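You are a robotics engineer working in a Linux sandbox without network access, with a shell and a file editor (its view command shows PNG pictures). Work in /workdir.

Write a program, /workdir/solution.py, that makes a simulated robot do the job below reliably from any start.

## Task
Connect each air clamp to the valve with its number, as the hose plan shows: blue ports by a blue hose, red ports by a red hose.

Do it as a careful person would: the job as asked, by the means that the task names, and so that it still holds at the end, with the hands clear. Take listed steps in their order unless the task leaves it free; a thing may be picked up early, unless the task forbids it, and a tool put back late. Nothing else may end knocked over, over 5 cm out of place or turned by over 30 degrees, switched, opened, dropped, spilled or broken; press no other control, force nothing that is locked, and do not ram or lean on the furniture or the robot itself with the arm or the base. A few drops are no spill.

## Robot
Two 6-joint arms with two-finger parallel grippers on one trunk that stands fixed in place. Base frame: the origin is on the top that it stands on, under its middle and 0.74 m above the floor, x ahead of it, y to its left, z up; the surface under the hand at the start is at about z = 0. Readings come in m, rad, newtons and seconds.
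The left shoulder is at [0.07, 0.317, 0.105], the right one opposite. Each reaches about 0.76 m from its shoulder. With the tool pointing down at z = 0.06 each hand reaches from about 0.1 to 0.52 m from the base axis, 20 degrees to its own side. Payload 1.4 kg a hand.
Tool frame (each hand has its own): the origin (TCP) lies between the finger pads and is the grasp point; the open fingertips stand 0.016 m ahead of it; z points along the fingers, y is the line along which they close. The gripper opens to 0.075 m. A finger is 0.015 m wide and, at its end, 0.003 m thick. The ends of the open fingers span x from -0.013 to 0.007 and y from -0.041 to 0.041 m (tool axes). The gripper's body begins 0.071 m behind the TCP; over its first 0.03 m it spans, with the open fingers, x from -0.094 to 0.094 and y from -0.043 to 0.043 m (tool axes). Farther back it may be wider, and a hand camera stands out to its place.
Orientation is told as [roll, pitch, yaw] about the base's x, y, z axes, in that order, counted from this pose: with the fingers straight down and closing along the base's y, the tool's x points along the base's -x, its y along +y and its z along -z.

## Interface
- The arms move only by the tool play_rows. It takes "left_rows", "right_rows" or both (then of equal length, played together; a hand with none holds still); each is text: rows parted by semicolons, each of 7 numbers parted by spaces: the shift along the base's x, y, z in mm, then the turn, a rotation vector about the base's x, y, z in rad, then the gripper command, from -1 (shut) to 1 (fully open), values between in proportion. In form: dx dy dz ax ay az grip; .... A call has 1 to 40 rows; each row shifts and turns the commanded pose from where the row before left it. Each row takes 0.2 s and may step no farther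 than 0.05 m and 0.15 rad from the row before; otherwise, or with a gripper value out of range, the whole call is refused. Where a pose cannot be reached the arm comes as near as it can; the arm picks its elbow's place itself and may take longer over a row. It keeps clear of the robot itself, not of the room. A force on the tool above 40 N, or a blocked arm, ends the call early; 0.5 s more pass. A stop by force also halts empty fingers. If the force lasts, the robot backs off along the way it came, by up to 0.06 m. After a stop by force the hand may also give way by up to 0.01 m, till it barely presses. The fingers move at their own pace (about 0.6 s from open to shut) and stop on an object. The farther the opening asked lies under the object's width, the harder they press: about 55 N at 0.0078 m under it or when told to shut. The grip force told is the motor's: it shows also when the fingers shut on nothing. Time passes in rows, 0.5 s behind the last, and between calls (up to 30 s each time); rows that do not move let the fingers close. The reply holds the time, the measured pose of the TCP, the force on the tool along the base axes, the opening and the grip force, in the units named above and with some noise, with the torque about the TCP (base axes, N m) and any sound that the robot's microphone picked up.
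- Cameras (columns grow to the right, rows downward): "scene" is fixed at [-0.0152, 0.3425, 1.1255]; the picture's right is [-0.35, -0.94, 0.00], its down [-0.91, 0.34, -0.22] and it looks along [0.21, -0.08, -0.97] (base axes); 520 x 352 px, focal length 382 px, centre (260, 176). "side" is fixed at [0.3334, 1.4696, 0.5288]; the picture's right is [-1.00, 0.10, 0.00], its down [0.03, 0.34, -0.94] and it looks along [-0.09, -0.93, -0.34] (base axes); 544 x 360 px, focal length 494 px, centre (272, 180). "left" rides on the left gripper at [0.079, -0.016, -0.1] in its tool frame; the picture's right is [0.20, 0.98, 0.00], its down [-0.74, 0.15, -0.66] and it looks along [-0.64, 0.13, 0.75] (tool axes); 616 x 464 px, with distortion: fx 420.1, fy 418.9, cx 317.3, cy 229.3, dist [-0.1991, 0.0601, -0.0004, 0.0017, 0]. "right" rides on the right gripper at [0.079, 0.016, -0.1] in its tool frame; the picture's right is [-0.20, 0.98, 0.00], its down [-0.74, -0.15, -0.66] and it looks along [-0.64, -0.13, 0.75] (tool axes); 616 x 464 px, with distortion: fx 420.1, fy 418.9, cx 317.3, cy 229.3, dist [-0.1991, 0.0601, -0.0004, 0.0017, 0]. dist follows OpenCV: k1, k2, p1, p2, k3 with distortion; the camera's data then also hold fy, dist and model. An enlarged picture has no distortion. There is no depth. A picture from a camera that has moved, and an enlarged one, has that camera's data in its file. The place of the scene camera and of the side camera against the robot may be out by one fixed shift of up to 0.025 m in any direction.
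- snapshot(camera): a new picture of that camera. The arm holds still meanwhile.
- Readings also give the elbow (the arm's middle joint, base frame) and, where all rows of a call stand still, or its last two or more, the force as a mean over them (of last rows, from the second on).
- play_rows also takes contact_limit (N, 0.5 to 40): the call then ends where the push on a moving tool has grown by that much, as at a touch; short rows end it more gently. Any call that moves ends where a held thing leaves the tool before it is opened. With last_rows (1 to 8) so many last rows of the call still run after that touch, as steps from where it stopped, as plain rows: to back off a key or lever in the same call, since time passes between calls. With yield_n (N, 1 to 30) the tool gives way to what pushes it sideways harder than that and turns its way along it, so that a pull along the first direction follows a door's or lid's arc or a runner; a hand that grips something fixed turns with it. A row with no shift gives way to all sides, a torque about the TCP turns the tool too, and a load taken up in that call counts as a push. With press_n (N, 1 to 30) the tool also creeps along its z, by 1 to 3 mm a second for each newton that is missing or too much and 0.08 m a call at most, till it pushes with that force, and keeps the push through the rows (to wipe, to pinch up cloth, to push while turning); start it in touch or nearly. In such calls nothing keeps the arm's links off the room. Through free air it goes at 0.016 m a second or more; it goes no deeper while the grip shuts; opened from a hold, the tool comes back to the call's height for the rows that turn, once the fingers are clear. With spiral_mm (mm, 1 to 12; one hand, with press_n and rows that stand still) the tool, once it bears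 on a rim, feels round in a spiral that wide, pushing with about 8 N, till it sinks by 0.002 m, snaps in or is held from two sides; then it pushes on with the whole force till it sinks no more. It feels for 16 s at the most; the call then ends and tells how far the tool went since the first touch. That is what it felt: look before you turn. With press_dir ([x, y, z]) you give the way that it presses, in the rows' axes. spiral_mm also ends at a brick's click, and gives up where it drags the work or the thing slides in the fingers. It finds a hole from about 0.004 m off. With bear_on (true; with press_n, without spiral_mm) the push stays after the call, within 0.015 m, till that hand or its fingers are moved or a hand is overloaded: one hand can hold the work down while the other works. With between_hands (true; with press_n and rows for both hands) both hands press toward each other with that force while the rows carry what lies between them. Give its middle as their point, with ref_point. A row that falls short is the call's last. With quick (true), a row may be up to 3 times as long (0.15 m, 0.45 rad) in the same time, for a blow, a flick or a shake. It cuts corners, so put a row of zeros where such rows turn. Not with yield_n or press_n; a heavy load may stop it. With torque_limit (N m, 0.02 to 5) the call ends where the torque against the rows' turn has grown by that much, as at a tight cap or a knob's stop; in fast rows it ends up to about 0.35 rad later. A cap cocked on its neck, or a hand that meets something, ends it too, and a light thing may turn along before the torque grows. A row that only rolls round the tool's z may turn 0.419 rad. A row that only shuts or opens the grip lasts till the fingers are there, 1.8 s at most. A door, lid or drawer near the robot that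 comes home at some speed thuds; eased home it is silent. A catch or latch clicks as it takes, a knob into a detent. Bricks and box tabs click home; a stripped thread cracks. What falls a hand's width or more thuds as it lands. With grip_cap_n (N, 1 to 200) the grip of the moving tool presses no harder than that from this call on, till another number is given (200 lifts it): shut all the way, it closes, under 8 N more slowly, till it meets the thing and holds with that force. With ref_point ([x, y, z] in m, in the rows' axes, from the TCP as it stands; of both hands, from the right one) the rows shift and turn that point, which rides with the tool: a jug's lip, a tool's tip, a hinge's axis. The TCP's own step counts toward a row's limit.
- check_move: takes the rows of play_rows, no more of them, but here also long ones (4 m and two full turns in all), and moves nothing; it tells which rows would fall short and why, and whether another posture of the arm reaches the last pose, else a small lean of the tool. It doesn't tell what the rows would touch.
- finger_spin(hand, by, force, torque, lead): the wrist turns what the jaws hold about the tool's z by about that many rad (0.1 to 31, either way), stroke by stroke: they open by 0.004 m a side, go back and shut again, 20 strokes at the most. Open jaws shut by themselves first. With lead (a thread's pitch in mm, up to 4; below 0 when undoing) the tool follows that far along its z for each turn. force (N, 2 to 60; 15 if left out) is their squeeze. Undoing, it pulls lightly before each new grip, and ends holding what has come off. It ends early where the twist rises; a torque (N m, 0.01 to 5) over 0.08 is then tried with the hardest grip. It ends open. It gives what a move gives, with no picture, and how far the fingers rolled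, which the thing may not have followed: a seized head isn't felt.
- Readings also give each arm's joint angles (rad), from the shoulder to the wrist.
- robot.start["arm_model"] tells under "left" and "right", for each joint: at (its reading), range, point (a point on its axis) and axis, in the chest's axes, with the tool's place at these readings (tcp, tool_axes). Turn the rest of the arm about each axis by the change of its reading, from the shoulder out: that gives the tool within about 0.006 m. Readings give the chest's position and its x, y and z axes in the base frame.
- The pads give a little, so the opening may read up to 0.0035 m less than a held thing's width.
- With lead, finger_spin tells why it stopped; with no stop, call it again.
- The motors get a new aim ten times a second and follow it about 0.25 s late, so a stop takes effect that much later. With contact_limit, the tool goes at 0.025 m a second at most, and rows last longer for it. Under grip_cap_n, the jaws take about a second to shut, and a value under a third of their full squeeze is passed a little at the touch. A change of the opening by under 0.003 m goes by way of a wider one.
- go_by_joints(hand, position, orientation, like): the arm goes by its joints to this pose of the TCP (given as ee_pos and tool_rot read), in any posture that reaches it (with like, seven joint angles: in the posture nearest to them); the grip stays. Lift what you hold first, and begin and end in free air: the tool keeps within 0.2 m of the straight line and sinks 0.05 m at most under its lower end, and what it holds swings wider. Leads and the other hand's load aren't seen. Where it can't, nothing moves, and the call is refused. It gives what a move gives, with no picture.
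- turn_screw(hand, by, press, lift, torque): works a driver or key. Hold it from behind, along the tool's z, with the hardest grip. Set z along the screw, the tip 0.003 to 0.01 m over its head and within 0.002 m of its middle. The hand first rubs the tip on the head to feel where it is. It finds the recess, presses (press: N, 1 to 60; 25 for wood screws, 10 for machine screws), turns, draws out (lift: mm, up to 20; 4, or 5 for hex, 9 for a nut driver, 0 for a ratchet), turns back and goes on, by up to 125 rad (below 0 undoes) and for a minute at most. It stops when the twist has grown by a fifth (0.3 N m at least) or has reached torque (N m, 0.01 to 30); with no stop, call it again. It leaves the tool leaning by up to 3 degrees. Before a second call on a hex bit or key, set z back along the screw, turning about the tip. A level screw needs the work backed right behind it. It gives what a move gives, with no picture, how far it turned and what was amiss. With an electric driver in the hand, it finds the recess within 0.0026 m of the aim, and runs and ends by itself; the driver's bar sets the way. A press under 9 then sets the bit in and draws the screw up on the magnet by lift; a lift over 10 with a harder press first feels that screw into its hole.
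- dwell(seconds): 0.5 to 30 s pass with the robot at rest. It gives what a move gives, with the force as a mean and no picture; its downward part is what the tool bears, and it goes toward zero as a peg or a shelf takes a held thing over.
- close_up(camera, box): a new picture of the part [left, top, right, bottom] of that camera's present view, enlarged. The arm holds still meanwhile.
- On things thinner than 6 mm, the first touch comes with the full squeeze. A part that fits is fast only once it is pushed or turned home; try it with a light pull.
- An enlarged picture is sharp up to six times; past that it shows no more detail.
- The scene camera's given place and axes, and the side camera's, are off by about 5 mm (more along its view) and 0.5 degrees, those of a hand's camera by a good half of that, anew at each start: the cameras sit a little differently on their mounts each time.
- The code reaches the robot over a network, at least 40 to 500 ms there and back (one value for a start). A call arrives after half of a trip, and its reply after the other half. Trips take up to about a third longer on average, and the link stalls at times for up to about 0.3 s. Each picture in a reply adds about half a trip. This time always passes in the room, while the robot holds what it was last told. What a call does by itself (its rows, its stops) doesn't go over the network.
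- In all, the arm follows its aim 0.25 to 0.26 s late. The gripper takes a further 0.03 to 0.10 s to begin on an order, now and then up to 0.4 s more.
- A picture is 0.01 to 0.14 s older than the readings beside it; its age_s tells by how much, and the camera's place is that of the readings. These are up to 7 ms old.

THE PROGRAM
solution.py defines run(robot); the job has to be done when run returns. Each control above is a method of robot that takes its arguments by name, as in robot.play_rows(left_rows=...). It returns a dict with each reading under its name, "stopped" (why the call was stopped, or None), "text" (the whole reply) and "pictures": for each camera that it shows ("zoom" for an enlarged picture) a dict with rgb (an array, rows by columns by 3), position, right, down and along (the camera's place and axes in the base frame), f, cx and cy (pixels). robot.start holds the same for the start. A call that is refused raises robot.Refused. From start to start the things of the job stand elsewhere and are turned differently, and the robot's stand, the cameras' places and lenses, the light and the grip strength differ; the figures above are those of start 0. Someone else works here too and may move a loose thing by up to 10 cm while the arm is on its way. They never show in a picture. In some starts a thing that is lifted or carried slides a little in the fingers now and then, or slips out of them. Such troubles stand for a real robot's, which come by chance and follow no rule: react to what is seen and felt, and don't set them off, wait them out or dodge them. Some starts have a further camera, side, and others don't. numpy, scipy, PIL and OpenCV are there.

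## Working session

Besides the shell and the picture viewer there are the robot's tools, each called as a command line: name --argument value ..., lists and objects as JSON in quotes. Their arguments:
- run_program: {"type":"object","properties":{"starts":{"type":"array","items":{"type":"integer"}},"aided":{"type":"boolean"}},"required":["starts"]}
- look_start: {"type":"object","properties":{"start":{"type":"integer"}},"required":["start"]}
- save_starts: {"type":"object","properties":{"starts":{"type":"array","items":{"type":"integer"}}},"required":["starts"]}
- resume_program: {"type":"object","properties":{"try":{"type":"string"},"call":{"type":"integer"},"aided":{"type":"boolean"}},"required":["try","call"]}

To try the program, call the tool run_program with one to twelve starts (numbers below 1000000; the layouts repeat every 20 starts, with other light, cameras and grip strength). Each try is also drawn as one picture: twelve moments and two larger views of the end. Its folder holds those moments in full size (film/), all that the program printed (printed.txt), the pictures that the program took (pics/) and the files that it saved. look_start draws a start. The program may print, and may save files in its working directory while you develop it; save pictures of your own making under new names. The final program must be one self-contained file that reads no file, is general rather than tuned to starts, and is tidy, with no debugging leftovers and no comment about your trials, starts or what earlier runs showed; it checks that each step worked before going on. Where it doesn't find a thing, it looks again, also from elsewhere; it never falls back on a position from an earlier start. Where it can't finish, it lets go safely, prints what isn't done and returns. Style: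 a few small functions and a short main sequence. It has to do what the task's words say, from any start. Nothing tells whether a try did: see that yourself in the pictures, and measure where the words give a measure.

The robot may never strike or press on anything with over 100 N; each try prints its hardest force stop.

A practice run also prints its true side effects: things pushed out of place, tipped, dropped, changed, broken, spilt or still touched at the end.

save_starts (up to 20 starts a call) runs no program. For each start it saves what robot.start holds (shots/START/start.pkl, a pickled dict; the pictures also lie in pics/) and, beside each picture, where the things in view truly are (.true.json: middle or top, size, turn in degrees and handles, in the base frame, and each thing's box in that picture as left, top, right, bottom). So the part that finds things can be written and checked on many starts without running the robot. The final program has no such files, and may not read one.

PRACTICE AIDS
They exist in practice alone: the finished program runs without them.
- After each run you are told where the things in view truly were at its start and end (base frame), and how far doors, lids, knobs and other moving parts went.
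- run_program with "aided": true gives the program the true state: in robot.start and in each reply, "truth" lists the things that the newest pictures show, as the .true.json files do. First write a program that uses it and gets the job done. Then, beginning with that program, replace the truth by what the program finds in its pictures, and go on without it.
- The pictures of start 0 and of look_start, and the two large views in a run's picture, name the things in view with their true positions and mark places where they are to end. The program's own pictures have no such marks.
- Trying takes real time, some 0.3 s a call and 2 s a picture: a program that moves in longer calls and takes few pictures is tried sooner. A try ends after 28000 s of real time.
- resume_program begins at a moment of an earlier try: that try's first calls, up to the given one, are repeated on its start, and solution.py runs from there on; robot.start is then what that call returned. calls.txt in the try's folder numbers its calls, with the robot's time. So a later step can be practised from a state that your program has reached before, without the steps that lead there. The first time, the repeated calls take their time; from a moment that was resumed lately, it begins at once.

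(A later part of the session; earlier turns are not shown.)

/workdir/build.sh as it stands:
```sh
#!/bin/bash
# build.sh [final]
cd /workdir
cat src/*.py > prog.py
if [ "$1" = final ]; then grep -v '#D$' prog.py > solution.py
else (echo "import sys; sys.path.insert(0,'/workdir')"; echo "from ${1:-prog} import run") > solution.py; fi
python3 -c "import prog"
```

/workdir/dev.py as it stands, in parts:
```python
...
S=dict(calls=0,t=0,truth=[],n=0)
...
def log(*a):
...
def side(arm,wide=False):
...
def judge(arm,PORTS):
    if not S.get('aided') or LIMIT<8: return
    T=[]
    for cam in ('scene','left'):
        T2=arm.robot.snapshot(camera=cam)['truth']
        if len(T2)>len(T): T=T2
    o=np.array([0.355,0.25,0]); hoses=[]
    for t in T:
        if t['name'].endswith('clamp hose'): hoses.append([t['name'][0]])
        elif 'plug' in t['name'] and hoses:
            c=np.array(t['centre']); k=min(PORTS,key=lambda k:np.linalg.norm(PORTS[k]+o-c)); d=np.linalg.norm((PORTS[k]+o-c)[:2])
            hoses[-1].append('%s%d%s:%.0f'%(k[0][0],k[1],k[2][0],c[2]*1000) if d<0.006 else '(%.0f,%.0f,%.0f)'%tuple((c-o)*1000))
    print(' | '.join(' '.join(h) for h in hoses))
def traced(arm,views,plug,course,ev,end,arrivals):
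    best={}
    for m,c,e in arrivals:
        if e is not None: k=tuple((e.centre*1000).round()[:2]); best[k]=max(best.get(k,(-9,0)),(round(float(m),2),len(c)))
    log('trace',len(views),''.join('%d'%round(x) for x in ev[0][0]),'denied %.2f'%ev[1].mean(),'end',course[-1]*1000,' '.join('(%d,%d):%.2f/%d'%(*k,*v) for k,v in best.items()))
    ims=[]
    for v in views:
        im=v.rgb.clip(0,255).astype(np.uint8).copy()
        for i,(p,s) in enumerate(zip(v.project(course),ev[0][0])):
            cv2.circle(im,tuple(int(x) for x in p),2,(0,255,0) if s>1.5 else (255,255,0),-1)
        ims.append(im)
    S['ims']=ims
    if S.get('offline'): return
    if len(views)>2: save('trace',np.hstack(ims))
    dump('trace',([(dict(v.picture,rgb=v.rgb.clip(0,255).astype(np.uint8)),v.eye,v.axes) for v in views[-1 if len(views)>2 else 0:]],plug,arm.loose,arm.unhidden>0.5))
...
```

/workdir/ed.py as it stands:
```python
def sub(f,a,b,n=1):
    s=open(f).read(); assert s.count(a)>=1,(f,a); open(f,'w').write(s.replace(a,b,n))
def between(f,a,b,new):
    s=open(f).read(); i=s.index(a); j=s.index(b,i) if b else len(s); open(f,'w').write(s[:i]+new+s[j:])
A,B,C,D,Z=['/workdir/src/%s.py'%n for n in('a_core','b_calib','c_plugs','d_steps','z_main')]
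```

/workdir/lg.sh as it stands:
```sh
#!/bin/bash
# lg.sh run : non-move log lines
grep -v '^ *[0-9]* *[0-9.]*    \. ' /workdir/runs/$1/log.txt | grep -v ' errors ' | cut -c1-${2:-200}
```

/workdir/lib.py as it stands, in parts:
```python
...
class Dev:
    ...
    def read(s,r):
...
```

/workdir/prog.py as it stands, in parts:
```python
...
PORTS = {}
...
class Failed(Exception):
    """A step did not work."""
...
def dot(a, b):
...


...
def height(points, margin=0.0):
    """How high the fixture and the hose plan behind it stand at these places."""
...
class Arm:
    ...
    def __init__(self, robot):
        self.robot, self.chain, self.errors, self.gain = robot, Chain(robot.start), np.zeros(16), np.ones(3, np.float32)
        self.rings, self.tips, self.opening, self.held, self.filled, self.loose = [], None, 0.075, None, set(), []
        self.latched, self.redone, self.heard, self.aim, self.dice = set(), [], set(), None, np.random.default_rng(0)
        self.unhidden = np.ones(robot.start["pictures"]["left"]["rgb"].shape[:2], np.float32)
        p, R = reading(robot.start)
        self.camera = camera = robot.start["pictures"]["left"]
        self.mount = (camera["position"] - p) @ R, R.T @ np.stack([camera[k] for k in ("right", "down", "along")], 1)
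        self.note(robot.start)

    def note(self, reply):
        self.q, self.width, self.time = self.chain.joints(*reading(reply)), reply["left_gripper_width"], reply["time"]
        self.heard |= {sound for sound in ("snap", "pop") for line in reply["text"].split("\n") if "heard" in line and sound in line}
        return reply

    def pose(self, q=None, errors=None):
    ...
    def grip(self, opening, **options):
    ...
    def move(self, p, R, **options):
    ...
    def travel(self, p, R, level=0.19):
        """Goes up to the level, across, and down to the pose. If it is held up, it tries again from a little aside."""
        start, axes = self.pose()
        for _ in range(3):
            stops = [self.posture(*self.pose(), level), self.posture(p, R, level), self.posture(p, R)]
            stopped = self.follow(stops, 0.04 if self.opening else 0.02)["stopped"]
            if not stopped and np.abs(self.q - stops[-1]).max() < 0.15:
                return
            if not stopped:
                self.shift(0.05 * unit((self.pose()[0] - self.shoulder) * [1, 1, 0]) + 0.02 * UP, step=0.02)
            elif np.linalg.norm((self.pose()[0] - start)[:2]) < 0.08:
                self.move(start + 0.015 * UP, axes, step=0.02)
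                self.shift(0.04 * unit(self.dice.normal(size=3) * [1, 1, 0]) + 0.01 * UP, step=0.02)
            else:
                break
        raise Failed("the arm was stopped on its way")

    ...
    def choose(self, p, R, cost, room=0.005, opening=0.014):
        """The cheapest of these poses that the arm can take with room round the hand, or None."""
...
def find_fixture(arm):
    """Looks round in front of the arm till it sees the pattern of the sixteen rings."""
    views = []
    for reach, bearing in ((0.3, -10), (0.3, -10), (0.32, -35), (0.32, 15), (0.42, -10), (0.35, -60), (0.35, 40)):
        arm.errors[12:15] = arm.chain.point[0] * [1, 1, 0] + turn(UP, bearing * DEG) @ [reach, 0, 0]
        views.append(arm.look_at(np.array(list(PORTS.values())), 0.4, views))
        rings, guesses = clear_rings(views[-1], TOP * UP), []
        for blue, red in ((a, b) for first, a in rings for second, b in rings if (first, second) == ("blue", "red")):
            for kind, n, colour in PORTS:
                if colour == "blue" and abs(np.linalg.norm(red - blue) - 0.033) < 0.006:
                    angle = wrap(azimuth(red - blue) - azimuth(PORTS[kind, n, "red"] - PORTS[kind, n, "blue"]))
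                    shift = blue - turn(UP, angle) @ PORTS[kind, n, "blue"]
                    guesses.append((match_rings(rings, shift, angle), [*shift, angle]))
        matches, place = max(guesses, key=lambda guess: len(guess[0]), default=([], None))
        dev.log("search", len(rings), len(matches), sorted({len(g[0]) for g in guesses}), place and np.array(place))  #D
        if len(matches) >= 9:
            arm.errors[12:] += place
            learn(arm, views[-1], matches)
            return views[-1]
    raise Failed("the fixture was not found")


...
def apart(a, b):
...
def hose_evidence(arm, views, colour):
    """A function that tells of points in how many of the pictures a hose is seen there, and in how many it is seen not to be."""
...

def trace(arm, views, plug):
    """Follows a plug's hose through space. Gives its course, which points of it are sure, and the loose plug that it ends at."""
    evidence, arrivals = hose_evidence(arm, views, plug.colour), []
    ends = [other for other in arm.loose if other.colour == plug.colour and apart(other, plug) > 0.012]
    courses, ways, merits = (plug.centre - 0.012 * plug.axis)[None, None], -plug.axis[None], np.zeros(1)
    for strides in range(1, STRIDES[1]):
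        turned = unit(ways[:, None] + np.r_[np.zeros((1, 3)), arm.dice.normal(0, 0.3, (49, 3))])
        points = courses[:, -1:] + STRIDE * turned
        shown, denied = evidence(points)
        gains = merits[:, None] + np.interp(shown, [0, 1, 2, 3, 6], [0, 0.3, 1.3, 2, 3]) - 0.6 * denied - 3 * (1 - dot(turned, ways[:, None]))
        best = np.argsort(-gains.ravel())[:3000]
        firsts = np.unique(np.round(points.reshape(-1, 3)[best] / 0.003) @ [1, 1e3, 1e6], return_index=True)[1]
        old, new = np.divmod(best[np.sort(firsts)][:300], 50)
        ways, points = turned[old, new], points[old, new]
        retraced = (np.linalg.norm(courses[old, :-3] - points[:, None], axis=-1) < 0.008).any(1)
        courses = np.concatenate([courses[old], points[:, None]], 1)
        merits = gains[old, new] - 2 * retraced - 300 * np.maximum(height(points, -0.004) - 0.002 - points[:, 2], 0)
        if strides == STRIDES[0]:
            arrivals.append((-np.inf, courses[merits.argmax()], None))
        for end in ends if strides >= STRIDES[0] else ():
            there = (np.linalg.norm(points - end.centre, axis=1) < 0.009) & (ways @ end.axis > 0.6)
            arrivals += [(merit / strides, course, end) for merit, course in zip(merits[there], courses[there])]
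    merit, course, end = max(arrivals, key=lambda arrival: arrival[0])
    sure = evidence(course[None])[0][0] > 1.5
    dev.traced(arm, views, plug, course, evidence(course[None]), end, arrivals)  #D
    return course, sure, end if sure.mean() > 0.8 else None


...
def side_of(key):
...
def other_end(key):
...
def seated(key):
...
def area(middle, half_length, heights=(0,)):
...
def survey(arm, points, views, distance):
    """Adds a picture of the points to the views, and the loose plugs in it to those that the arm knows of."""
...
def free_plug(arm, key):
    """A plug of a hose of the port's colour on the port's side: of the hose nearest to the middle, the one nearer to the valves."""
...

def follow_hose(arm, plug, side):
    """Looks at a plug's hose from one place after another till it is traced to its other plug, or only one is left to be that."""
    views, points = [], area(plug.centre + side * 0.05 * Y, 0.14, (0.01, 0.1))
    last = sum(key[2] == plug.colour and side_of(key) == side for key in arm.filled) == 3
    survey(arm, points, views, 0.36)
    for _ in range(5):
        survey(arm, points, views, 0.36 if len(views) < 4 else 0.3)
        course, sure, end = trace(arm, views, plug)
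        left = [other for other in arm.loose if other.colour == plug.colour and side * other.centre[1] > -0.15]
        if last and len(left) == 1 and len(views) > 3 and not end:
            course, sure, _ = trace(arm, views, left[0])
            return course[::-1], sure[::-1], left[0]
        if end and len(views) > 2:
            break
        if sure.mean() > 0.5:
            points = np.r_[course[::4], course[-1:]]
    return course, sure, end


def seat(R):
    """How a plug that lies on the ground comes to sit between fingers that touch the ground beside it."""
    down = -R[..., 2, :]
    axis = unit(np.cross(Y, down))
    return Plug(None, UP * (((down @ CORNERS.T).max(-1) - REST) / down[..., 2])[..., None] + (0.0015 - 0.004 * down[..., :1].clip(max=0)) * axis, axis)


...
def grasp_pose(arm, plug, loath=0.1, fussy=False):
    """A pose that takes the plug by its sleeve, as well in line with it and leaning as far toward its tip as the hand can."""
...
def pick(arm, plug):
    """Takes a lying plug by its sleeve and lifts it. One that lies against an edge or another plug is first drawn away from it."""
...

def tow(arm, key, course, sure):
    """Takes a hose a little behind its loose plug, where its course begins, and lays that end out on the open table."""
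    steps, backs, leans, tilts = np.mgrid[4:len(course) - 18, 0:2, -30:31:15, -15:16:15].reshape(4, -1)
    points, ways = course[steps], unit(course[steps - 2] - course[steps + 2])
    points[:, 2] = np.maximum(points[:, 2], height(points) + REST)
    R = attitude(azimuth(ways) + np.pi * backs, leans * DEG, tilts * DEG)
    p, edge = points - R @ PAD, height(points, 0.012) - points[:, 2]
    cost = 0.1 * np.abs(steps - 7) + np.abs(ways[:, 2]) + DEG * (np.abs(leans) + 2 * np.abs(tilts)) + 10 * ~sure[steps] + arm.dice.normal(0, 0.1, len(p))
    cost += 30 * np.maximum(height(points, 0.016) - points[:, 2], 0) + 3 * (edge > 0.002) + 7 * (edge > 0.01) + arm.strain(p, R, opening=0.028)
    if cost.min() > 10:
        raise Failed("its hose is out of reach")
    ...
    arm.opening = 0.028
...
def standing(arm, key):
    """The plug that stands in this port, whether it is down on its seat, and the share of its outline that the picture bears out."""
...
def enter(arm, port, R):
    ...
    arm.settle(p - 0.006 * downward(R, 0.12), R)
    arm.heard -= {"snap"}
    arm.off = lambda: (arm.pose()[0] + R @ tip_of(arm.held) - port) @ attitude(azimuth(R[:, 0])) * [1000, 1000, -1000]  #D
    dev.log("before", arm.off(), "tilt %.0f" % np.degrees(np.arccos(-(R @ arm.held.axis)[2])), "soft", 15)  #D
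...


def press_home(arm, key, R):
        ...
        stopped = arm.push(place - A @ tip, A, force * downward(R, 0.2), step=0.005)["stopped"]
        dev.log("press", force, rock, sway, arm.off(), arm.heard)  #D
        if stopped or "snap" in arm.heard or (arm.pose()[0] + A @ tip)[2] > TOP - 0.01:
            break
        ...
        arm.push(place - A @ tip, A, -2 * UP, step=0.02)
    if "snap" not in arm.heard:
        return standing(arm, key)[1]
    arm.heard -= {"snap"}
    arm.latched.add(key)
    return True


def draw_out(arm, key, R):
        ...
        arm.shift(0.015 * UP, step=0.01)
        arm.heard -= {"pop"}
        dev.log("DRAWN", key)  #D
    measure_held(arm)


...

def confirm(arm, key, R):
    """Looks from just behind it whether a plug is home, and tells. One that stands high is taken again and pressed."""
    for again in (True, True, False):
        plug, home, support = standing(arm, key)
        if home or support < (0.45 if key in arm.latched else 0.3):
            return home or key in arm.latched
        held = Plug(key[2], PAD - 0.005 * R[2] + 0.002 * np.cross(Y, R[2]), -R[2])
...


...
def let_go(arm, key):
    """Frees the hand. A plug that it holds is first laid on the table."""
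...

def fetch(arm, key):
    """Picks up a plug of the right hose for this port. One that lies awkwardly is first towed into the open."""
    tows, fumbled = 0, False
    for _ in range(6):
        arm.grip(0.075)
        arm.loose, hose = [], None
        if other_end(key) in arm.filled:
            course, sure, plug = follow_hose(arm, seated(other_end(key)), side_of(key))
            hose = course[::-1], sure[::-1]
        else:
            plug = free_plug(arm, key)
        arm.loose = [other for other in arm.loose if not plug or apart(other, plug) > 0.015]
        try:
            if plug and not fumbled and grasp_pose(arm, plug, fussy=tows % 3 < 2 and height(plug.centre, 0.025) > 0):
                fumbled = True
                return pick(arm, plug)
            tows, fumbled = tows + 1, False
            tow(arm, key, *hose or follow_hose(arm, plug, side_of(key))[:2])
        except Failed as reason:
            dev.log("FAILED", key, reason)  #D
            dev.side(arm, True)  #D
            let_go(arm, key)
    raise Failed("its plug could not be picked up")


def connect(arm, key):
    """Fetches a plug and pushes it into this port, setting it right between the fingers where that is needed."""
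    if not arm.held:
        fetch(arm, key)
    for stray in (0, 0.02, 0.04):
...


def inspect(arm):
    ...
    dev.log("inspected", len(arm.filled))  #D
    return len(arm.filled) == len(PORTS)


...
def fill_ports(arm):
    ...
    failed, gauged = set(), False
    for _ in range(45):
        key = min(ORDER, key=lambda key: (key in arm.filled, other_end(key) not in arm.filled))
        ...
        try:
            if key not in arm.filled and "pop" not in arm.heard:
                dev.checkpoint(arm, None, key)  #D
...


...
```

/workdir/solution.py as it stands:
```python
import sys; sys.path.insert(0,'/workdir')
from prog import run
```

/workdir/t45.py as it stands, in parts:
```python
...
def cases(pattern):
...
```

View /tmp/m.png

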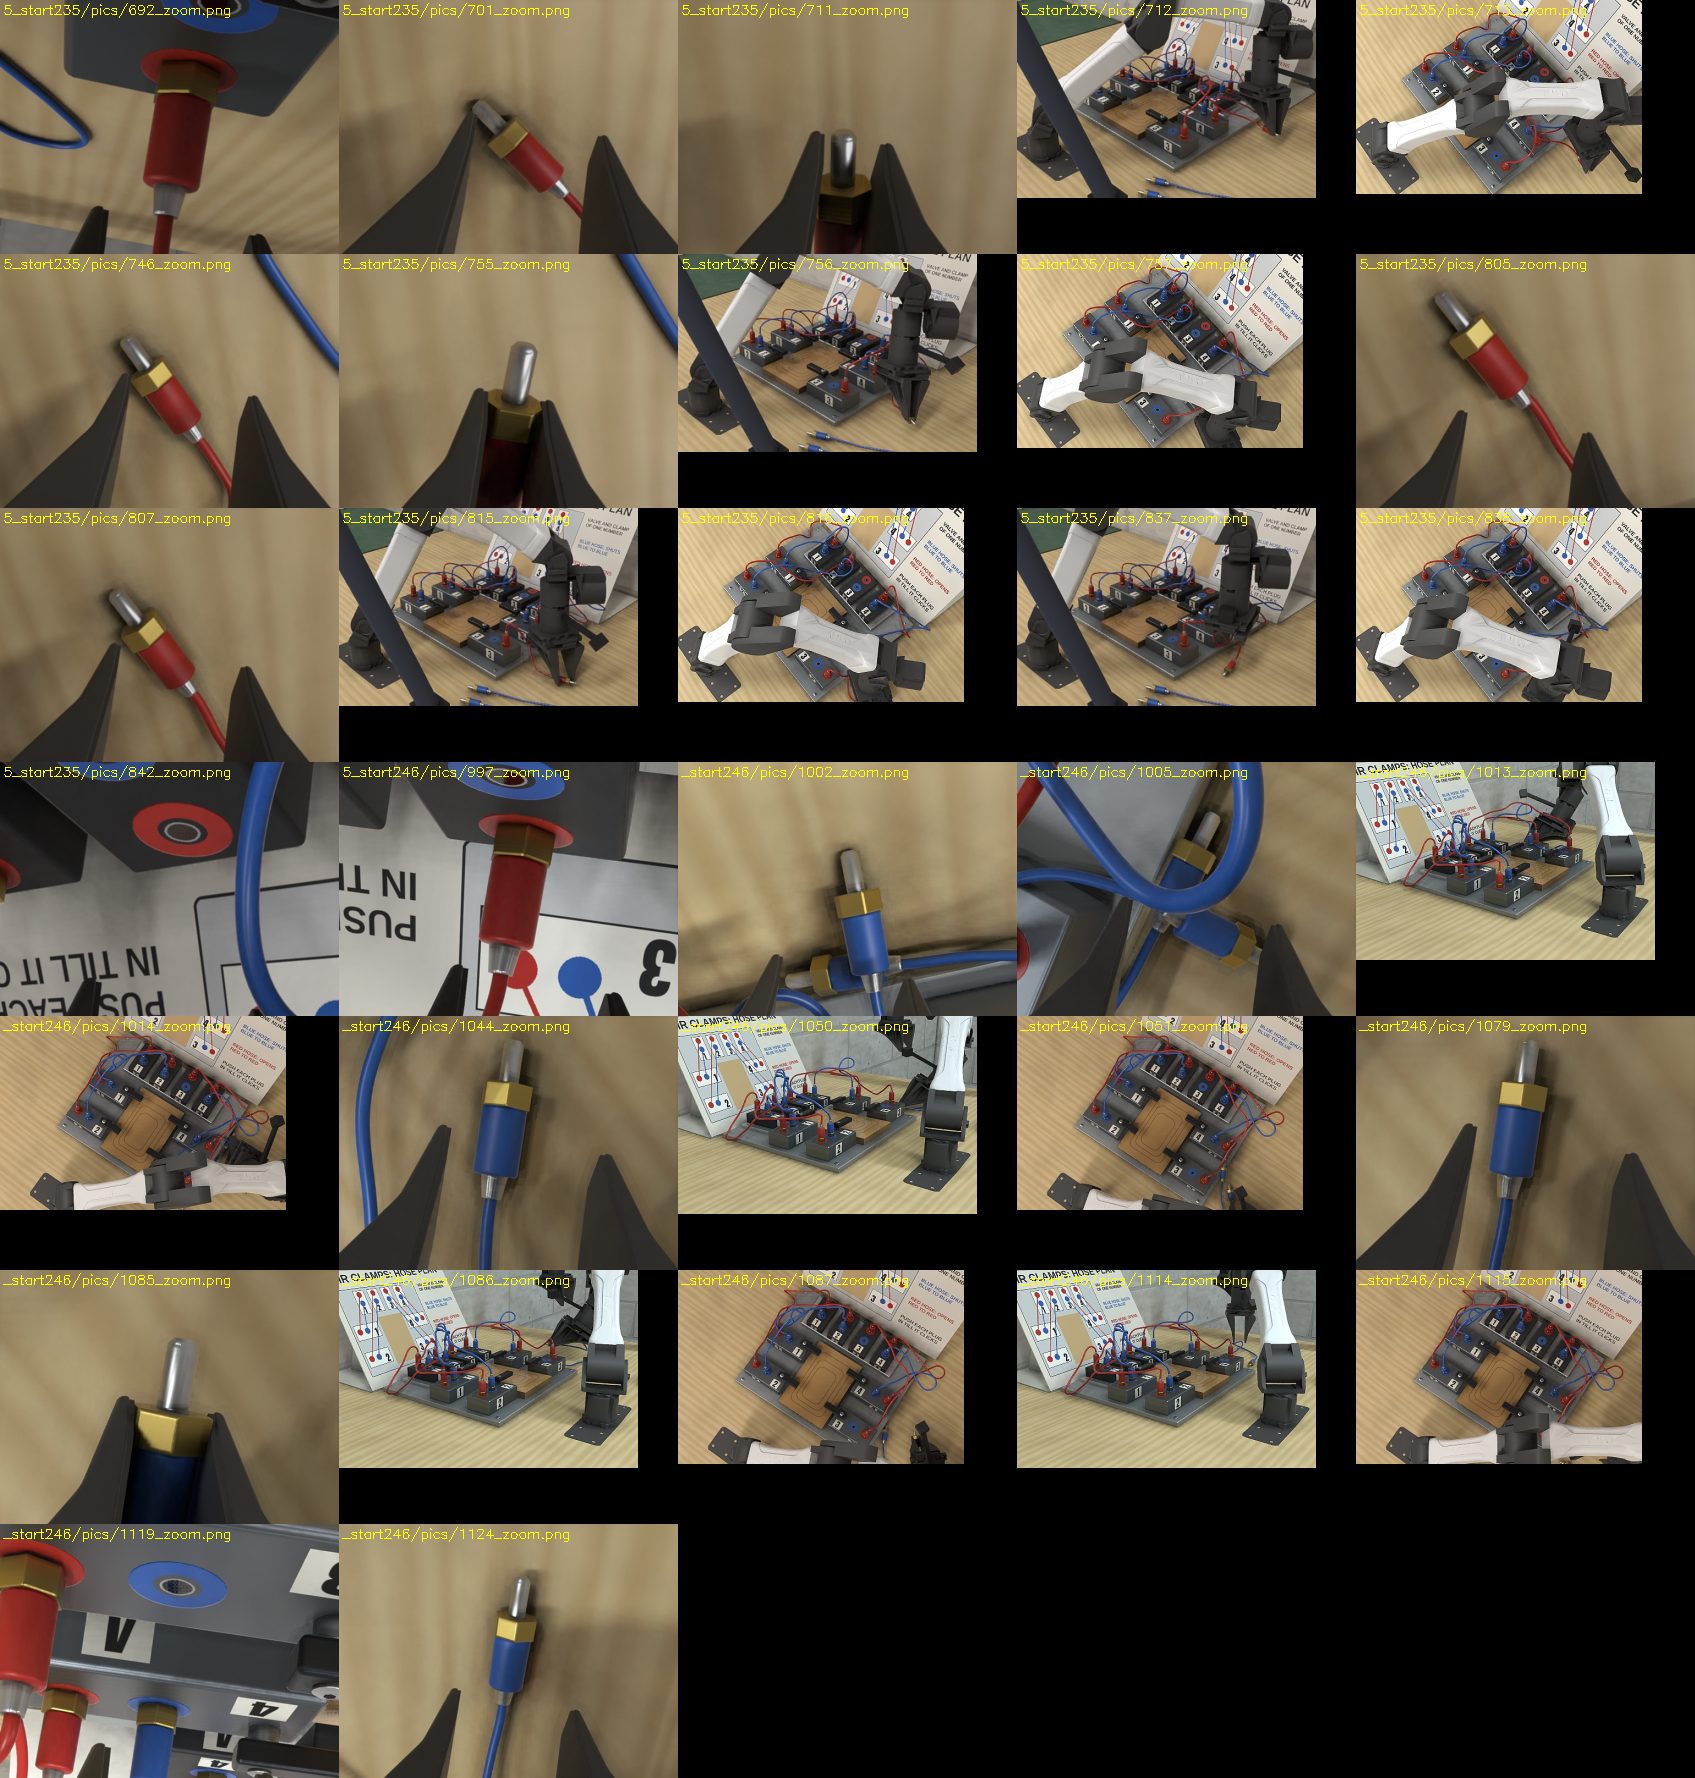

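```bash
cd /workdir && python3 - <<'E'
import glob,re,numpy as np
ok=[]
for f in sorted(glob.glob('runs/04[15]*/log.txt')):
    L=open(f).read().split('\n'); last=''
    for i,l in enumerate(L):
        w=l.split()
        if len(w)>2 and w[2] in('touch','reseat'): last=' '.join(w[2:])
        if 'did not close on the plug' in l: print(f[5:17],w[0],last,re.findall(r' w([\d.]+)',L[i-1]),'from',re.findall(r' w([\d.]+)',[x for x in L[i-6:i-1] if '   . ' in x][-1]))
        if len(w)>2 and w[2]=='held' and last.startswith('touch'):
            if L[i+1].split()[2]=='held': continue
            sk=float(last.split('skew')[1].split()[0]); c=[float(x) for x in re.findall(r'\[([^\]]*)\]',l)[0].split()]; phi=float(l.split('phi')[1].split()[0]); s=float(l.split('support')[1].split()[0])
            ok.append((sk,c[0]*np.sin(np.radians(phi))+(c[2]-10)*np.cos(np.radians(phi)),s)); last=''
ok=np.array(ok)
for a,b in ((0,10),(10,25),(25,35),(35,45),(45,55),(55,70)):
    m=(ok[:,0]>=a)&(ok[:,0]<b); g=m&(ok[:,2]>0.3); print(a,b,m.sum(),g.sum(),np.percentile(ok[g,1],[0,10,50,90,100]).round(1))
E
```

```text
041_start212 92 reseat [10.2 2.1 -0.9] ['1.8'] from ['18.8']
041_start212 477 touch [ 4.5 -1.13 5.33] 25.93 skew 42 lean -2 tilt 30 ['0.1'] from ['39.3']
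041_start214 501 touch [ 0.26 -2.75 4.29] 25.26 skew 32 lean 21 tilt -20 ['0.5'] from ['32.9']
041_start216 268 reseat [ -3.3 6.8 -15.2] ['1.0'] from ['18.8']
041_start216 683 touch [4.02 2.24 2.36] 27.68 skew 7 lean 21 tilt 20 ['0.0'] from ['23.2']
041_start226 956 touch [4.78 1.47 4.89] 26.36 skew 20 lean 32 tilt 0 ['0.2'] from ['27.9']
045_start229 573 touch [-1.18 -1.79 9.71] 27.88 skew 20 lean 7 tilt 10 ['0.0'] from ['27.0']
045_start231 209 touch [ 1.06 -1.29 5.08] 24.56 skew 25 lean 32 tilt 0 ['0.1'] from ['29.8']
045_start232 102 reseat [16.2 7.1 0.6] ['2.9'] from ['18.8']
045_start232 408 reseat [12.6 -2.7 -1.3] ['2.9'] from ['18.6']
045_start233 172 reseat [11.8 1.3 -1.3] ['0.0'] from ['18.9']
045_start235 213 touch [ 1.92 -0.09 0.84] 18.82 skew 30 lean 32 tilt 0 ['18.4'] from ['32.0']
045_start235 756 touch [-1.55 0.01 0.54] 19.70 skew 45 lean 7 tilt 0 ['27.9'] from ['41.7']
045_start235 1124 reseat [-3.86 -1.13 0.8 ] ['0.0'] from ['18.9']
045_start236 478 touch [ 2.36 -1.64 4.72] 25.03 skew 32 lean 21 tilt -20 ['0.0'] from ['32.9']
045_start236 531 touch [ 0.41 -2.89 1.35] 25.58 skew 37 lean 21 tilt -20 ['0.0'] from ['35.4']
045_start246 674 touch [3.71 3.26 1.91] 25.92 skew 8 lean -19 tilt -30 ['2.1'] from ['22.8']
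0 10 301 300 [-3.3  1.1  3.2  5.3 12.9]
10 25 75 74 [-3.8  1.   3.6  6.1  8.9]
25 35 12 12 [-5.3  0.   2.4  4.7  5.1]
35 45 3 2 [1.3 1.4 1.7 2.1 2.2]
45 55 5 4 [-0.2  0.3  2.4  4.3  4.7]Traceback (most recent call last):
  File "<stdin>", line 15, in <module>
    return _quantile_unchecked(
        a, q, axis, out, overwrite_input, method, keepdims, weights)
    return _ureduce(a,
                    func=_quantile_ureduce_func,
    ...<5 lines>...
                    overwrite_input=overwrite_input,
                    method=method)
    r = func(a, **kwargs)
    result = _quantile(arr,
                       quantiles=q,
    ...<2 lines>...
                       out=out,
                       weights=wgt)
    slices_having_nans = np.isnan(arr[-1, ...])
                                  ~~~^^^^^^^^^
IndexError: index -1 is out of bounds for axis 0 with size 0
```

```bash
cd /workdir && ./lg.sh 045_start227 220 | awk '$1>=715' | grep -vE "survey|trace|near|caught|before" | sed 's/TRUE.*yaw/yaw/; s/| true.*//' | cut -c1-110 | grep -E "rise|stand|gap|press [12]|DRAWN|ring"; for s in 231 236; do ./lg.sh 045_start$s | tail -32 | grep -E "rise|stand" | cut -c1-100 | grep -E "stand|'valve', 3, 'blue|'valve', 2, 'red"; done; R=runs/045_start227/dbg; ls $R | tail -50 | grep -v pkl | tr '\n' ' '
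```

```text
 715 1091.8 rise ('clamp', 4, 'blue') 0.25 0.85 0.71
 716 1091.8 rise ('clamp', 3, 'blue') 0.75 0.95 0.86
 717 1091.8 rise ('clamp', 4, 'red') 0.75 0.74 0.47
 720 1095.8 rise ('valve', 3, 'red') -0.25 0.79 0.63
 721 1095.8 rise ('valve', 4, 'red') -0.50 0.85 0.42
 722 1095.8 rise ('valve', 3, 'blue') 0.25 0.96 0.92
 723 1095.8 rise ('valve', 4, 'blue') 2.50 0.96 0.70
 726 1100.6 rise ('valve', 4, 'blue') 2.25 0.26 0.62
 729 1103.4 rise ('valve', 4, 'blue') 2.00 0.20 0.85
 732 1108.6 rise ('valve', 4, 'blue') 2.25 0.96 0.71
 735 1111.1 rise ('valve', 2, 'red') -0.50 0.94 0.70
 736 1111.1 rise ('valve', 1, 'red') 0.50 0.87 0.75
 737 1111.1 rise ('valve', 2, 'blue') 0.25 0.92 0.85
 738 1111.1 rise ('valve', 1, 'blue') 0.25 0.52 0.70
 741 1114.8 rise ('clamp', 1, 'blue') 0.00 0.79 0.50
 742 1114.8 rise ('clamp', 2, 'blue') 0.25 0.96 0.92
 743 1114.8 rise ('clamp', 1, 'red') -0.25 0.92 0.66
 744 1114.8 rise ('clamp', 2, 'red') 2.00 0.95 0.84
 747 1121.2 rise ('clamp', 2, 'red') 0.75 0.44 0.33
 750 1123.1 rise ('clamp', 2, 'red') 1.00 0.47 0.37
 753 1128.7 rise ('clamp', 2, 'red') 1.75 0.95 0.89
 755 1131.4 standing ('clamp', 2, 'red') [-1.17  0.5   1.44] 0.53
 760 1138.7 press 16 0 0 [100.6 269.9 -17. ] set()
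 761 1139.8 press 21 0 0 [101.3 270.  -18.5] set()
 762 1140.8 press 24 -2 0 [103.4 270.8 -20.9] set()
 763 1141.9 press 24 2 3 [ 99.7 270.1 -19.2] set()
 764 1142.8 press 24 1 -3 [103.1 269.2 -20. ] set()
 766 1144.2 gap ('clamp', 2, 'red') [-0.01 -0.94 -0.24] 0.58
 769 1146.8 standing ('clamp', 2, 'red') [-1.58  0.12  0.41] 0.44
 771 1151.9 standing ('valve', 4, 'blue') [-2.18  0.35  2.81] 0.46
 776 1161.2 press 16 0 0 [ 28.6 -45.3 -24.6] set()
 777 1162.9 press 21 0 0 [ 28.6 -43.9 -26.5] set()
 778 1164.0 press 24 -2 0 [ 23.4 -48.7 -14.9] set()
 779 1164.0 gap ('valve', 4, 'blue') [-0.51  1.49  4.34] 0.26
 782 1167.6 DRAWN ('valve', 4, 'blue')
 793 1188.7 standing ('valve', 4, 'blue') [-0.19 -0.39 -3.03] 0.05
 813 1226.5 ring ('valve', 4, 'blue') h140 b-55 [-1.49  0.42  1.  ] 0.84
 818 1235.8 press 16 0 0 [  6.   -2.3 -23.7] set()
 819 1237.5 press 21 0 0 [  0.6   0.5 -13.6] {'snap'}
 822 1240.2 standing ('valve', 4, 'blue') [-0.96  0.15  2.88] 0.72
 827 1249.4 press 16 0 0 [  5.6  -1.6 -24.3] set()
 828 1251.1 press 21 0 0 [  6.2  -2.6 -26. ] set()
 829 1252.5 press 24 -2 0 [  8.2  -2.8 -27.7] set()
 830 1253.6 press 24 2 3 [  5.9  -1.  -26.9] set()
 831 1255.0 press 24 1 -3 [ -1.5  -1.5 -13.5] set()
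 832 1255.0 gap ('valve', 4, 'blue') [ 1.91 -1.24  1.61] 0.45
 835 1257.6 standing ('valve', 4, 'blue') [-0.79  0.67  2.34] 0.62
 840 1267.1 press 16 0 0 [  4.3  -1.7 -24.6] set()
 841 1268.8 press 21 0 0 [  4.8  -2.2 -26.3] set()
 842 1270.3 press 24 -2 0 [ -1.    0.1 -14.2] set()
 843 1270.3 gap ('valve', 4, 'blue') [-1.12  1.83  1.69] 0.72
 846 1272.9 standing ('valve', 4, 'blue') [-2.39  1.49  2.29] 0.64
 853 1281.2 DRAWN ('valve', 4, 'blue')
 858 1287.8 ring ('valve', 4, 'blue') h180 b-50 [-1.69  0.48  0.75] 0.87
 864 1297.5 press 16 0 0 [  7.2   2.5 -25.6] {'snap'}
 868 1301.8 standing ('valve', 4, 'blue') [0.14 0.56 4.7 ] 0.14
 773 1410.0 standing ('valve', 3, 'blue') [ 0.23 -6.06  4.97] 0.17
 785 1421.6 rise ('valve', 3, 'blue') 0.25 0.75 0.67
 792 1427.2 rise ('valve', 2, 'red') 0.75 0.74 0.44
 749 1291.7 standing ('valve', 3, 'blue') [-0.28  0.11  0.83] 0.69
 762 1301.5 rise ('valve', 3, 'blue') 1.25 0.95 0.91
 766 1306.2 rise ('valve', 2, 'red') 2.00 0.86 0.55
 771 1312.2 rise ('valve', 2, 'red') 2.25 0.92 0.73
 774 1315.0 rise ('valve', 2, 'red') 2.25 0.88 0.76
 777 1320.5 rise ('valve', 2, 'red') 2.00 0.57 0.47
 785 1330.5 standing ('valve', 2, 'red') [-0.3   0.33  1.84] 0.43
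0779_fit.jpg 0779_ring.jpg 0783_fit.jpg 0784_sideW.jpg 0785_sceneW.jpg 0793_fit.jpg 0793_ring.jpg 0800_trace.jpg 0802_fit.jpg 0808_fit.jpg 0813_fit.jpg 0813_ring.jpg 0822_fit.jpg 0822_ring.jpg 0826_fit.jpg 0832_fit.jpg 0832_ring.jpg 0835_fit.jpg 0835_ring.jpg 0839_fit.jpg 0843_fit.jpg 0843_ring.jpg 0846_fit.jpg 0846_ring.jpg 0850_fit.jpg 0854_fit.jpg 0858_fit.jpg 0858_ring.jpg 0868_fit.jpg 0868_ring.jpg 0871_top.jpg 0873_top.jpg 0875_top.jpg 0877_top.jpg 0879_top.jpg 0881_top.jpg 0884_sideW.jpg 0885_sceneW.jpg 
```

```bash
cd /workdir && python3 - <<'E'
from ed import *
# snag flag
sub(A,'''        self.latched, self.redone, self.heard, self.aim, self.dice = set(), [], set(), None, np.random.default_rng(0)
''','''        self.latched, self.redone, self.clicked, self.snagged = set(), [], False, False
        self.aim, self.dice = None, np.random.default_rng(0)
''')
sub(A,'''        self.heard |= {sound for sound in ("snap", "pop") for line in reply["text"].split("\\n") if "heard" in line and sound in line}
''','''        sounds = " ".join(line for line in reply["text"].split("\\n") if "heard" in line)
        self.clicked, self.snagged = self.clicked or "snap" in sounds, self.snagged or "pop" in sounds
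''')
sub(A,'''                return
            if not stopped:
''','''                return
            self.snagged = self.snagged or bool(stopped)
            if not stopped:
''')
sub(D,'''    arm.heard -= {"snap"}
    arm.off''','''    arm.clicked = False
    arm.off''')
sub(D,'arm.off(), arm.heard)','arm.off(), arm.clicked)')
sub(D,'stopped or "snap" in arm.heard or','stopped or arm.clicked or')
sub(D,'''    if "snap" not in arm.heard:
        return standing(arm, key)[1]
    arm.heard -= {"snap"}
''','''    if not arm.clicked:
        return standing(arm, key)[1]
    arm.clicked = False
''')
sub(D,'''        arm.heard -= {"pop"}
''','')
sub(Z,'''    arm.heard -= {"pop"}
''','''    arm.snagged = False
''')
sub(Z,'"pop" not in arm.heard','not arm.snagged')
# withdraw
sub(D,'''def confirm(''','''def withdraw(arm, R):
    """Draws the fingers back along their length, out from under any hose that has sunk onto them."""
    lengths = np.linspace(0, 0.14, 8)
    pose = arm.choose(arm.pose()[0] - lengths[:, None] * R[:, 2], np.array([R] * 8), -20 * lengths)
    if pose:
        arm.move(*pose, step=0.025)


def confirm(''')
sub(D,'''    for again in (True, True, False):
        plug, home, support = standing(arm, key)
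        if home or support < (0.45 if key in arm.latched else 0.3):
''','''    for again in (True, False):
        plug, home, support = standing(arm, key)
        if home or support < (0.4 if key in arm.latched else 0.3):
            withdraw(arm, R)
''')
# trace
sub(C,'def trace(arm, views, plug):','def trace(arm, views, plug, least=0.0):')
sub(C,'end if sure.mean() > 0.8 else None','end if sure.mean() > 0.8 and merit > least else None')
s=open(C).read()
s+='''

def crowding(arm, views, course):
    """How much of other hoses hangs round and over each point of a course, from 0 to 1."""
    low, high = course.min(0) - 0.06, course.max(0) + 0.06
    places = np.mgrid[low[0]:high[0]:0.004, low[1]:high[1]:0.004, 0.02:0.15:0.004].transpose(1, 2, 3, 0)
    places = places.reshape(len(places), -1, 3)
    signs = (hose_evidence(arm, views, colour)(places) for colour in ("blue", "red"))
    offsets = np.concatenate([places[(shown > 1.7) & (denied < 0.6)] for shown, denied in signs])[:, None] - course
    offsets = offsets[np.linalg.norm(offsets, axis=-1).min(1) > 0.02]
    return np.tanh((np.exp(-dot(offsets, offsets * [1, 1, 0]) / 0.04 ** 2) * (offsets[..., 2] > 0)).sum(0) / 100)
'''
open(C,'w').write(s)
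between(D,'def follow_hose(','def seat(R)','''def follow_hose(arm, plug, side):
    """Looks at a plug's hose from one place after another till it is traced to its other plug, or only one is left to be that.

    Gives its course, a cost for taking hold of it at each point, and that plug.
    """
    views, points = [], area(plug.centre + side * 0.05 * Y, 0.14, (0.01, 0.1))
    last = sum(key[2] == plug.colour and side_of(key) == side for key in arm.filled) == 3
    survey(arm, points, views, 0.36)
    for _ in range(5):
        survey(arm, points, views, 0.36 if len(views) < 4 else 0.3)
        course, sure, end = trace(arm, views, plug, 0 if last else 1.2 + 0.15 * len(views))
        left = [other for other in arm.loose if other.colour == plug.colour and side * other.centre[1] > -0.15]
        if last and len(left) == 1 and len(views) > 3 and not end:
            course, sure, end = *(values[::-1] for values in trace(arm, views, left[0])[:2]), left[0]
        if end and len(views) > 2:
            break
        if sure.mean() > 0.5:
            near = [other.centre - 0.07 * other.axis for other in left if np.linalg.norm(course - other.centre, axis=1).min() < 0.15]
            points = np.array([*course[::4], course[-1], *near * (len(views) > 2)])
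    return course, 10 * ~sure + 3 * crowding(arm, views, course), end


''')
sub(D,'def tow(arm, key, course, sure):','def tow(arm, key, course, risk):')
sub(D,'10 * ~sure[steps]','risk[steps]')
between(Z,'def fetch(','def connect(','''def fetch(arm, key):
    """Picks up a plug of the right hose for this port. One that lies awkwardly is first towed into the open."""
    tows, fumbled = 0, False
    for _ in range(6):
        if arm.snagged:
            break
        arm.grip(0.075)
        arm.loose, hose = [], None
        if other_end(key) in arm.filled:
            course, risk, plug = follow_hose(arm, seated(other_end(key)), side_of(key))
            hose = course[::-1], risk[::-1]
        else:
            plug = free_plug(arm, key)
        arm.loose = [other for other in arm.loose if not plug or apart(other, plug) > 0.015]
        try:
            if plug and not fumbled and grasp_pose(arm, plug, fussy=tows % 3 < 2 and height(plug.centre, 0.025) > 0):
                fumbled = True
                return pick(arm, plug)
            tows, fumbled = tows + 1, False
            tow(arm, key, *hose or follow_hose(arm, plug, side_of(key))[:2])
        except Failed as reason:
            dev.log("FAILED", key, reason)  #D
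            dev.side(arm, True)  #D
            fumbled = fumbled and not arm.held
            let_go(arm, key)
    raise Failed("its plug could not be picked up")


''')
E
./build.sh; grep -n "heard" prog.py; cat > t47.py <<'E'
from t45 import *
dev.log=lambda *a:None
ims=[]
for f,arm,views,plug in cases('045'):
    call=f[-14:-10]; L=[l for l in open(f.split('/dbg')[0]+'/log.txt') if l.split()[0]==str(int(call)) and l.split()[2]=='tow']
    if not L: continue
    c,s,end=trace(arm,views,plug); t=time.time(); k=crowding(arm,views,c)
    if plug.centre[2]>0.05: k=k[::-1]
    print(f[14:17],call,len(views),'step',L[0].split()[3],''.join('%d'%(9.9*x) for x in k),'%.2f'%(time.time()-t))
E
python3 t47.py
```

```text
209:        sounds = " ".join(line for line in reply["text"].split("\n") if "heard" in line)
227 0449 3 step 10 999999987766778888765321000000112233322110000012234 0.09
228 0452 3 step 4 7899999988766677777765432211122233333322111000001234 0.10
229 0420 3 step 13 999999876554444444333211100000000000000000000023567 0.09
229 0542 4 step 19 99987654455778876543222334556677775422111011122233 0.17
229 0584 3 step 14 87666788888887766555665543100000000000000001123456 0.11
231 0220 3 step 7 887765432111111111111112211000000000000000000000000 0.11
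231 0572 3 step 5 7765443333345555655543322112222333333332233345566777 0.10
231 0652 3 step 7 344443332222335678999999887531100000000000012 0.12
232 0306 3 step 17 000000000000011111111000000000000111122222222222 0.10
232 0465 3 step 8 33333334333211111222222222211111111100000000000000 0.10
232 0742 3 step 7 889999999999999987543221100000000111234455555443445 0.15
232 0760 3 step 7 99999999999999999986532100000011112223456677777777 0.14
233 0268 5 step 9 999999999865333344321100000000000000013232222 0.14
234 0495 3 step 6 665544444433321100000000000000000000000000011112234 0.08
235 0186 3 step 7 6665543222222223344455566555554443211100000000000 0.11
235 0226 4 step 5 00000111222211000000000000000000000000000111100000 0.13
235 0504 3 step 18 8999999887767788888876432110000000000000000000001234 0.09
235 0522 3 step 14 899999999877667767664322111000011112221110000012345 0.09
235 0587 3 step 5 554432211000000000000000000000000000000000000111111 0.08
235 0671 3 step 6 111111110012358999999999999987542111000000001 0.12
235 0724 3 step 7 000000000000011245667788887766554321110000000 0.11
235 0767 3 step 7 0000112356788899999999999999887777776654433222110001 0.09
235 0963 6 step 7 000000000000001111111223345677665444544443234 0.18
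235 0990 6 step 16 467775422110000000000000112233556544443322234 0.14
235 1013 6 step 7 345554311000000000000000001122222222222222234 0.15
235 1209 6 step 12 555443211100000001111111110000011223222211012 0.20
236 0489 3 step 20 9999999876555566665321000000000000000001122345555 0.08
236 0507 3 step 17 99999999999886544445432100000000000111111001123345 0.09
236 0542 3 step 13 899999999887777777877764310000000000001112223333445 0.08
246 0247 3 step 7 99999999998753210000000000000000000000000000000011 0.13
246 0291 3 step 12 999998765443444433221110000012233333444433334444333344 0.09
246 0313 6 step 8 000000000000000000000000001122468887654421111 0.11
246 0336 6 step 8 457775444543333356775421112457764334444221011 0.08
246 0358 6 step 14 356654322235554322235543212346654322244321111 0.08
246 0380 6 step 8 000112232335677643223466532212467644333210001 0.08
246 0402 6 step 5 000000000000000011346765322357886544555321111 0.09
246 0515 6 step 5 112346787643211112222222334444210000000000001 0.14
246 0532 3 step 7 99999999999999999999999999999999999999999999999999999999 0.09
246 0645 6 step 13 111112211111110000000000000000000000000000011 0.17
246 0687 4 step 6 999999986433334578899998752110000001246788764 0.10
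246 0963 3 step 13 99999999999888899998888877789999999999999999999999999 0.09
246 1000 4 step 8 33222211100000000000000000000011233444556788999999 0.12
246 1037 4 step 7 6654210000000000000000000000000000000000000000000001 0.11
```

```bash
cd /workdir && python3 - <<'E'
from ed import *
sub(D,'3 * crowding(arm, views, course), end','2 * crowding(arm, views, course) ** 2, end')
sub(Z,'''    views = []
    for group in ("clamp", (1, 2))''','''    views, arm.snagged = [], False
    for group in ("clamp", (1, 2))''')
sub(Z,'''    arm.snagged = False
    dev.log''','''    dev.log''')
sub(Z,'return len(arm.filled) == len(PORTS)','return len(arm.filled) == len(PORTS) and not arm.snagged')
sub(Z,'range(45)','range(70)')
between('dev.py','''    T=[]
    for cam in ('scene','left'):''','def traced','''    o=np.array([0.355,0.25,0]); hoses=[]
    c=S['cams']['scene']; d=o+[[-0.1,-0.2,0.05],[0.17,-0.2,0.05],[0.17,-0.01,0.05],[-0.1,-0.1,0.05]]-c['position']; u=np.c_[d@c['right'],d@c['down']]/(d@c['along'])[:,None]*c['f']+[c['cx'],c['cy']]
    for T in (arm.robot.snapshot(camera='scene')['truth'],arm.robot.close_up(camera='scene',box=[int(v) for v in (*u.min(0),*u.max(0))])['truth'],arm.robot.snapshot(camera='left')['truth']):
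      for t in T:
        if t['name'].endswith('clamp hose'): hoses.append([])
        elif 'plug' in t['name'] and hoses:
            c=np.array(t['centre']); k=min(PORTS,key=lambda k:np.linalg.norm(PORTS[k]+o-c)); d=np.linalg.norm((PORTS[k]+o-c)[:2])
            hoses[-1].append('%s%d%s:%.0f'%(k[0][0],k[1],k[2][0],c[2]*1000) if d<0.006 else '(%.0f,%.0f,%.0f)'%tuple((c-o)*1000))
    print(' | '.join(sorted({' '.join(sorted(h)) for h in hoses if len(h)==2})))
''')
E
./build.sh; cp -r src src_old9; rm -rf runs/04[2-4]*/pics
```

```text
(no output)
```

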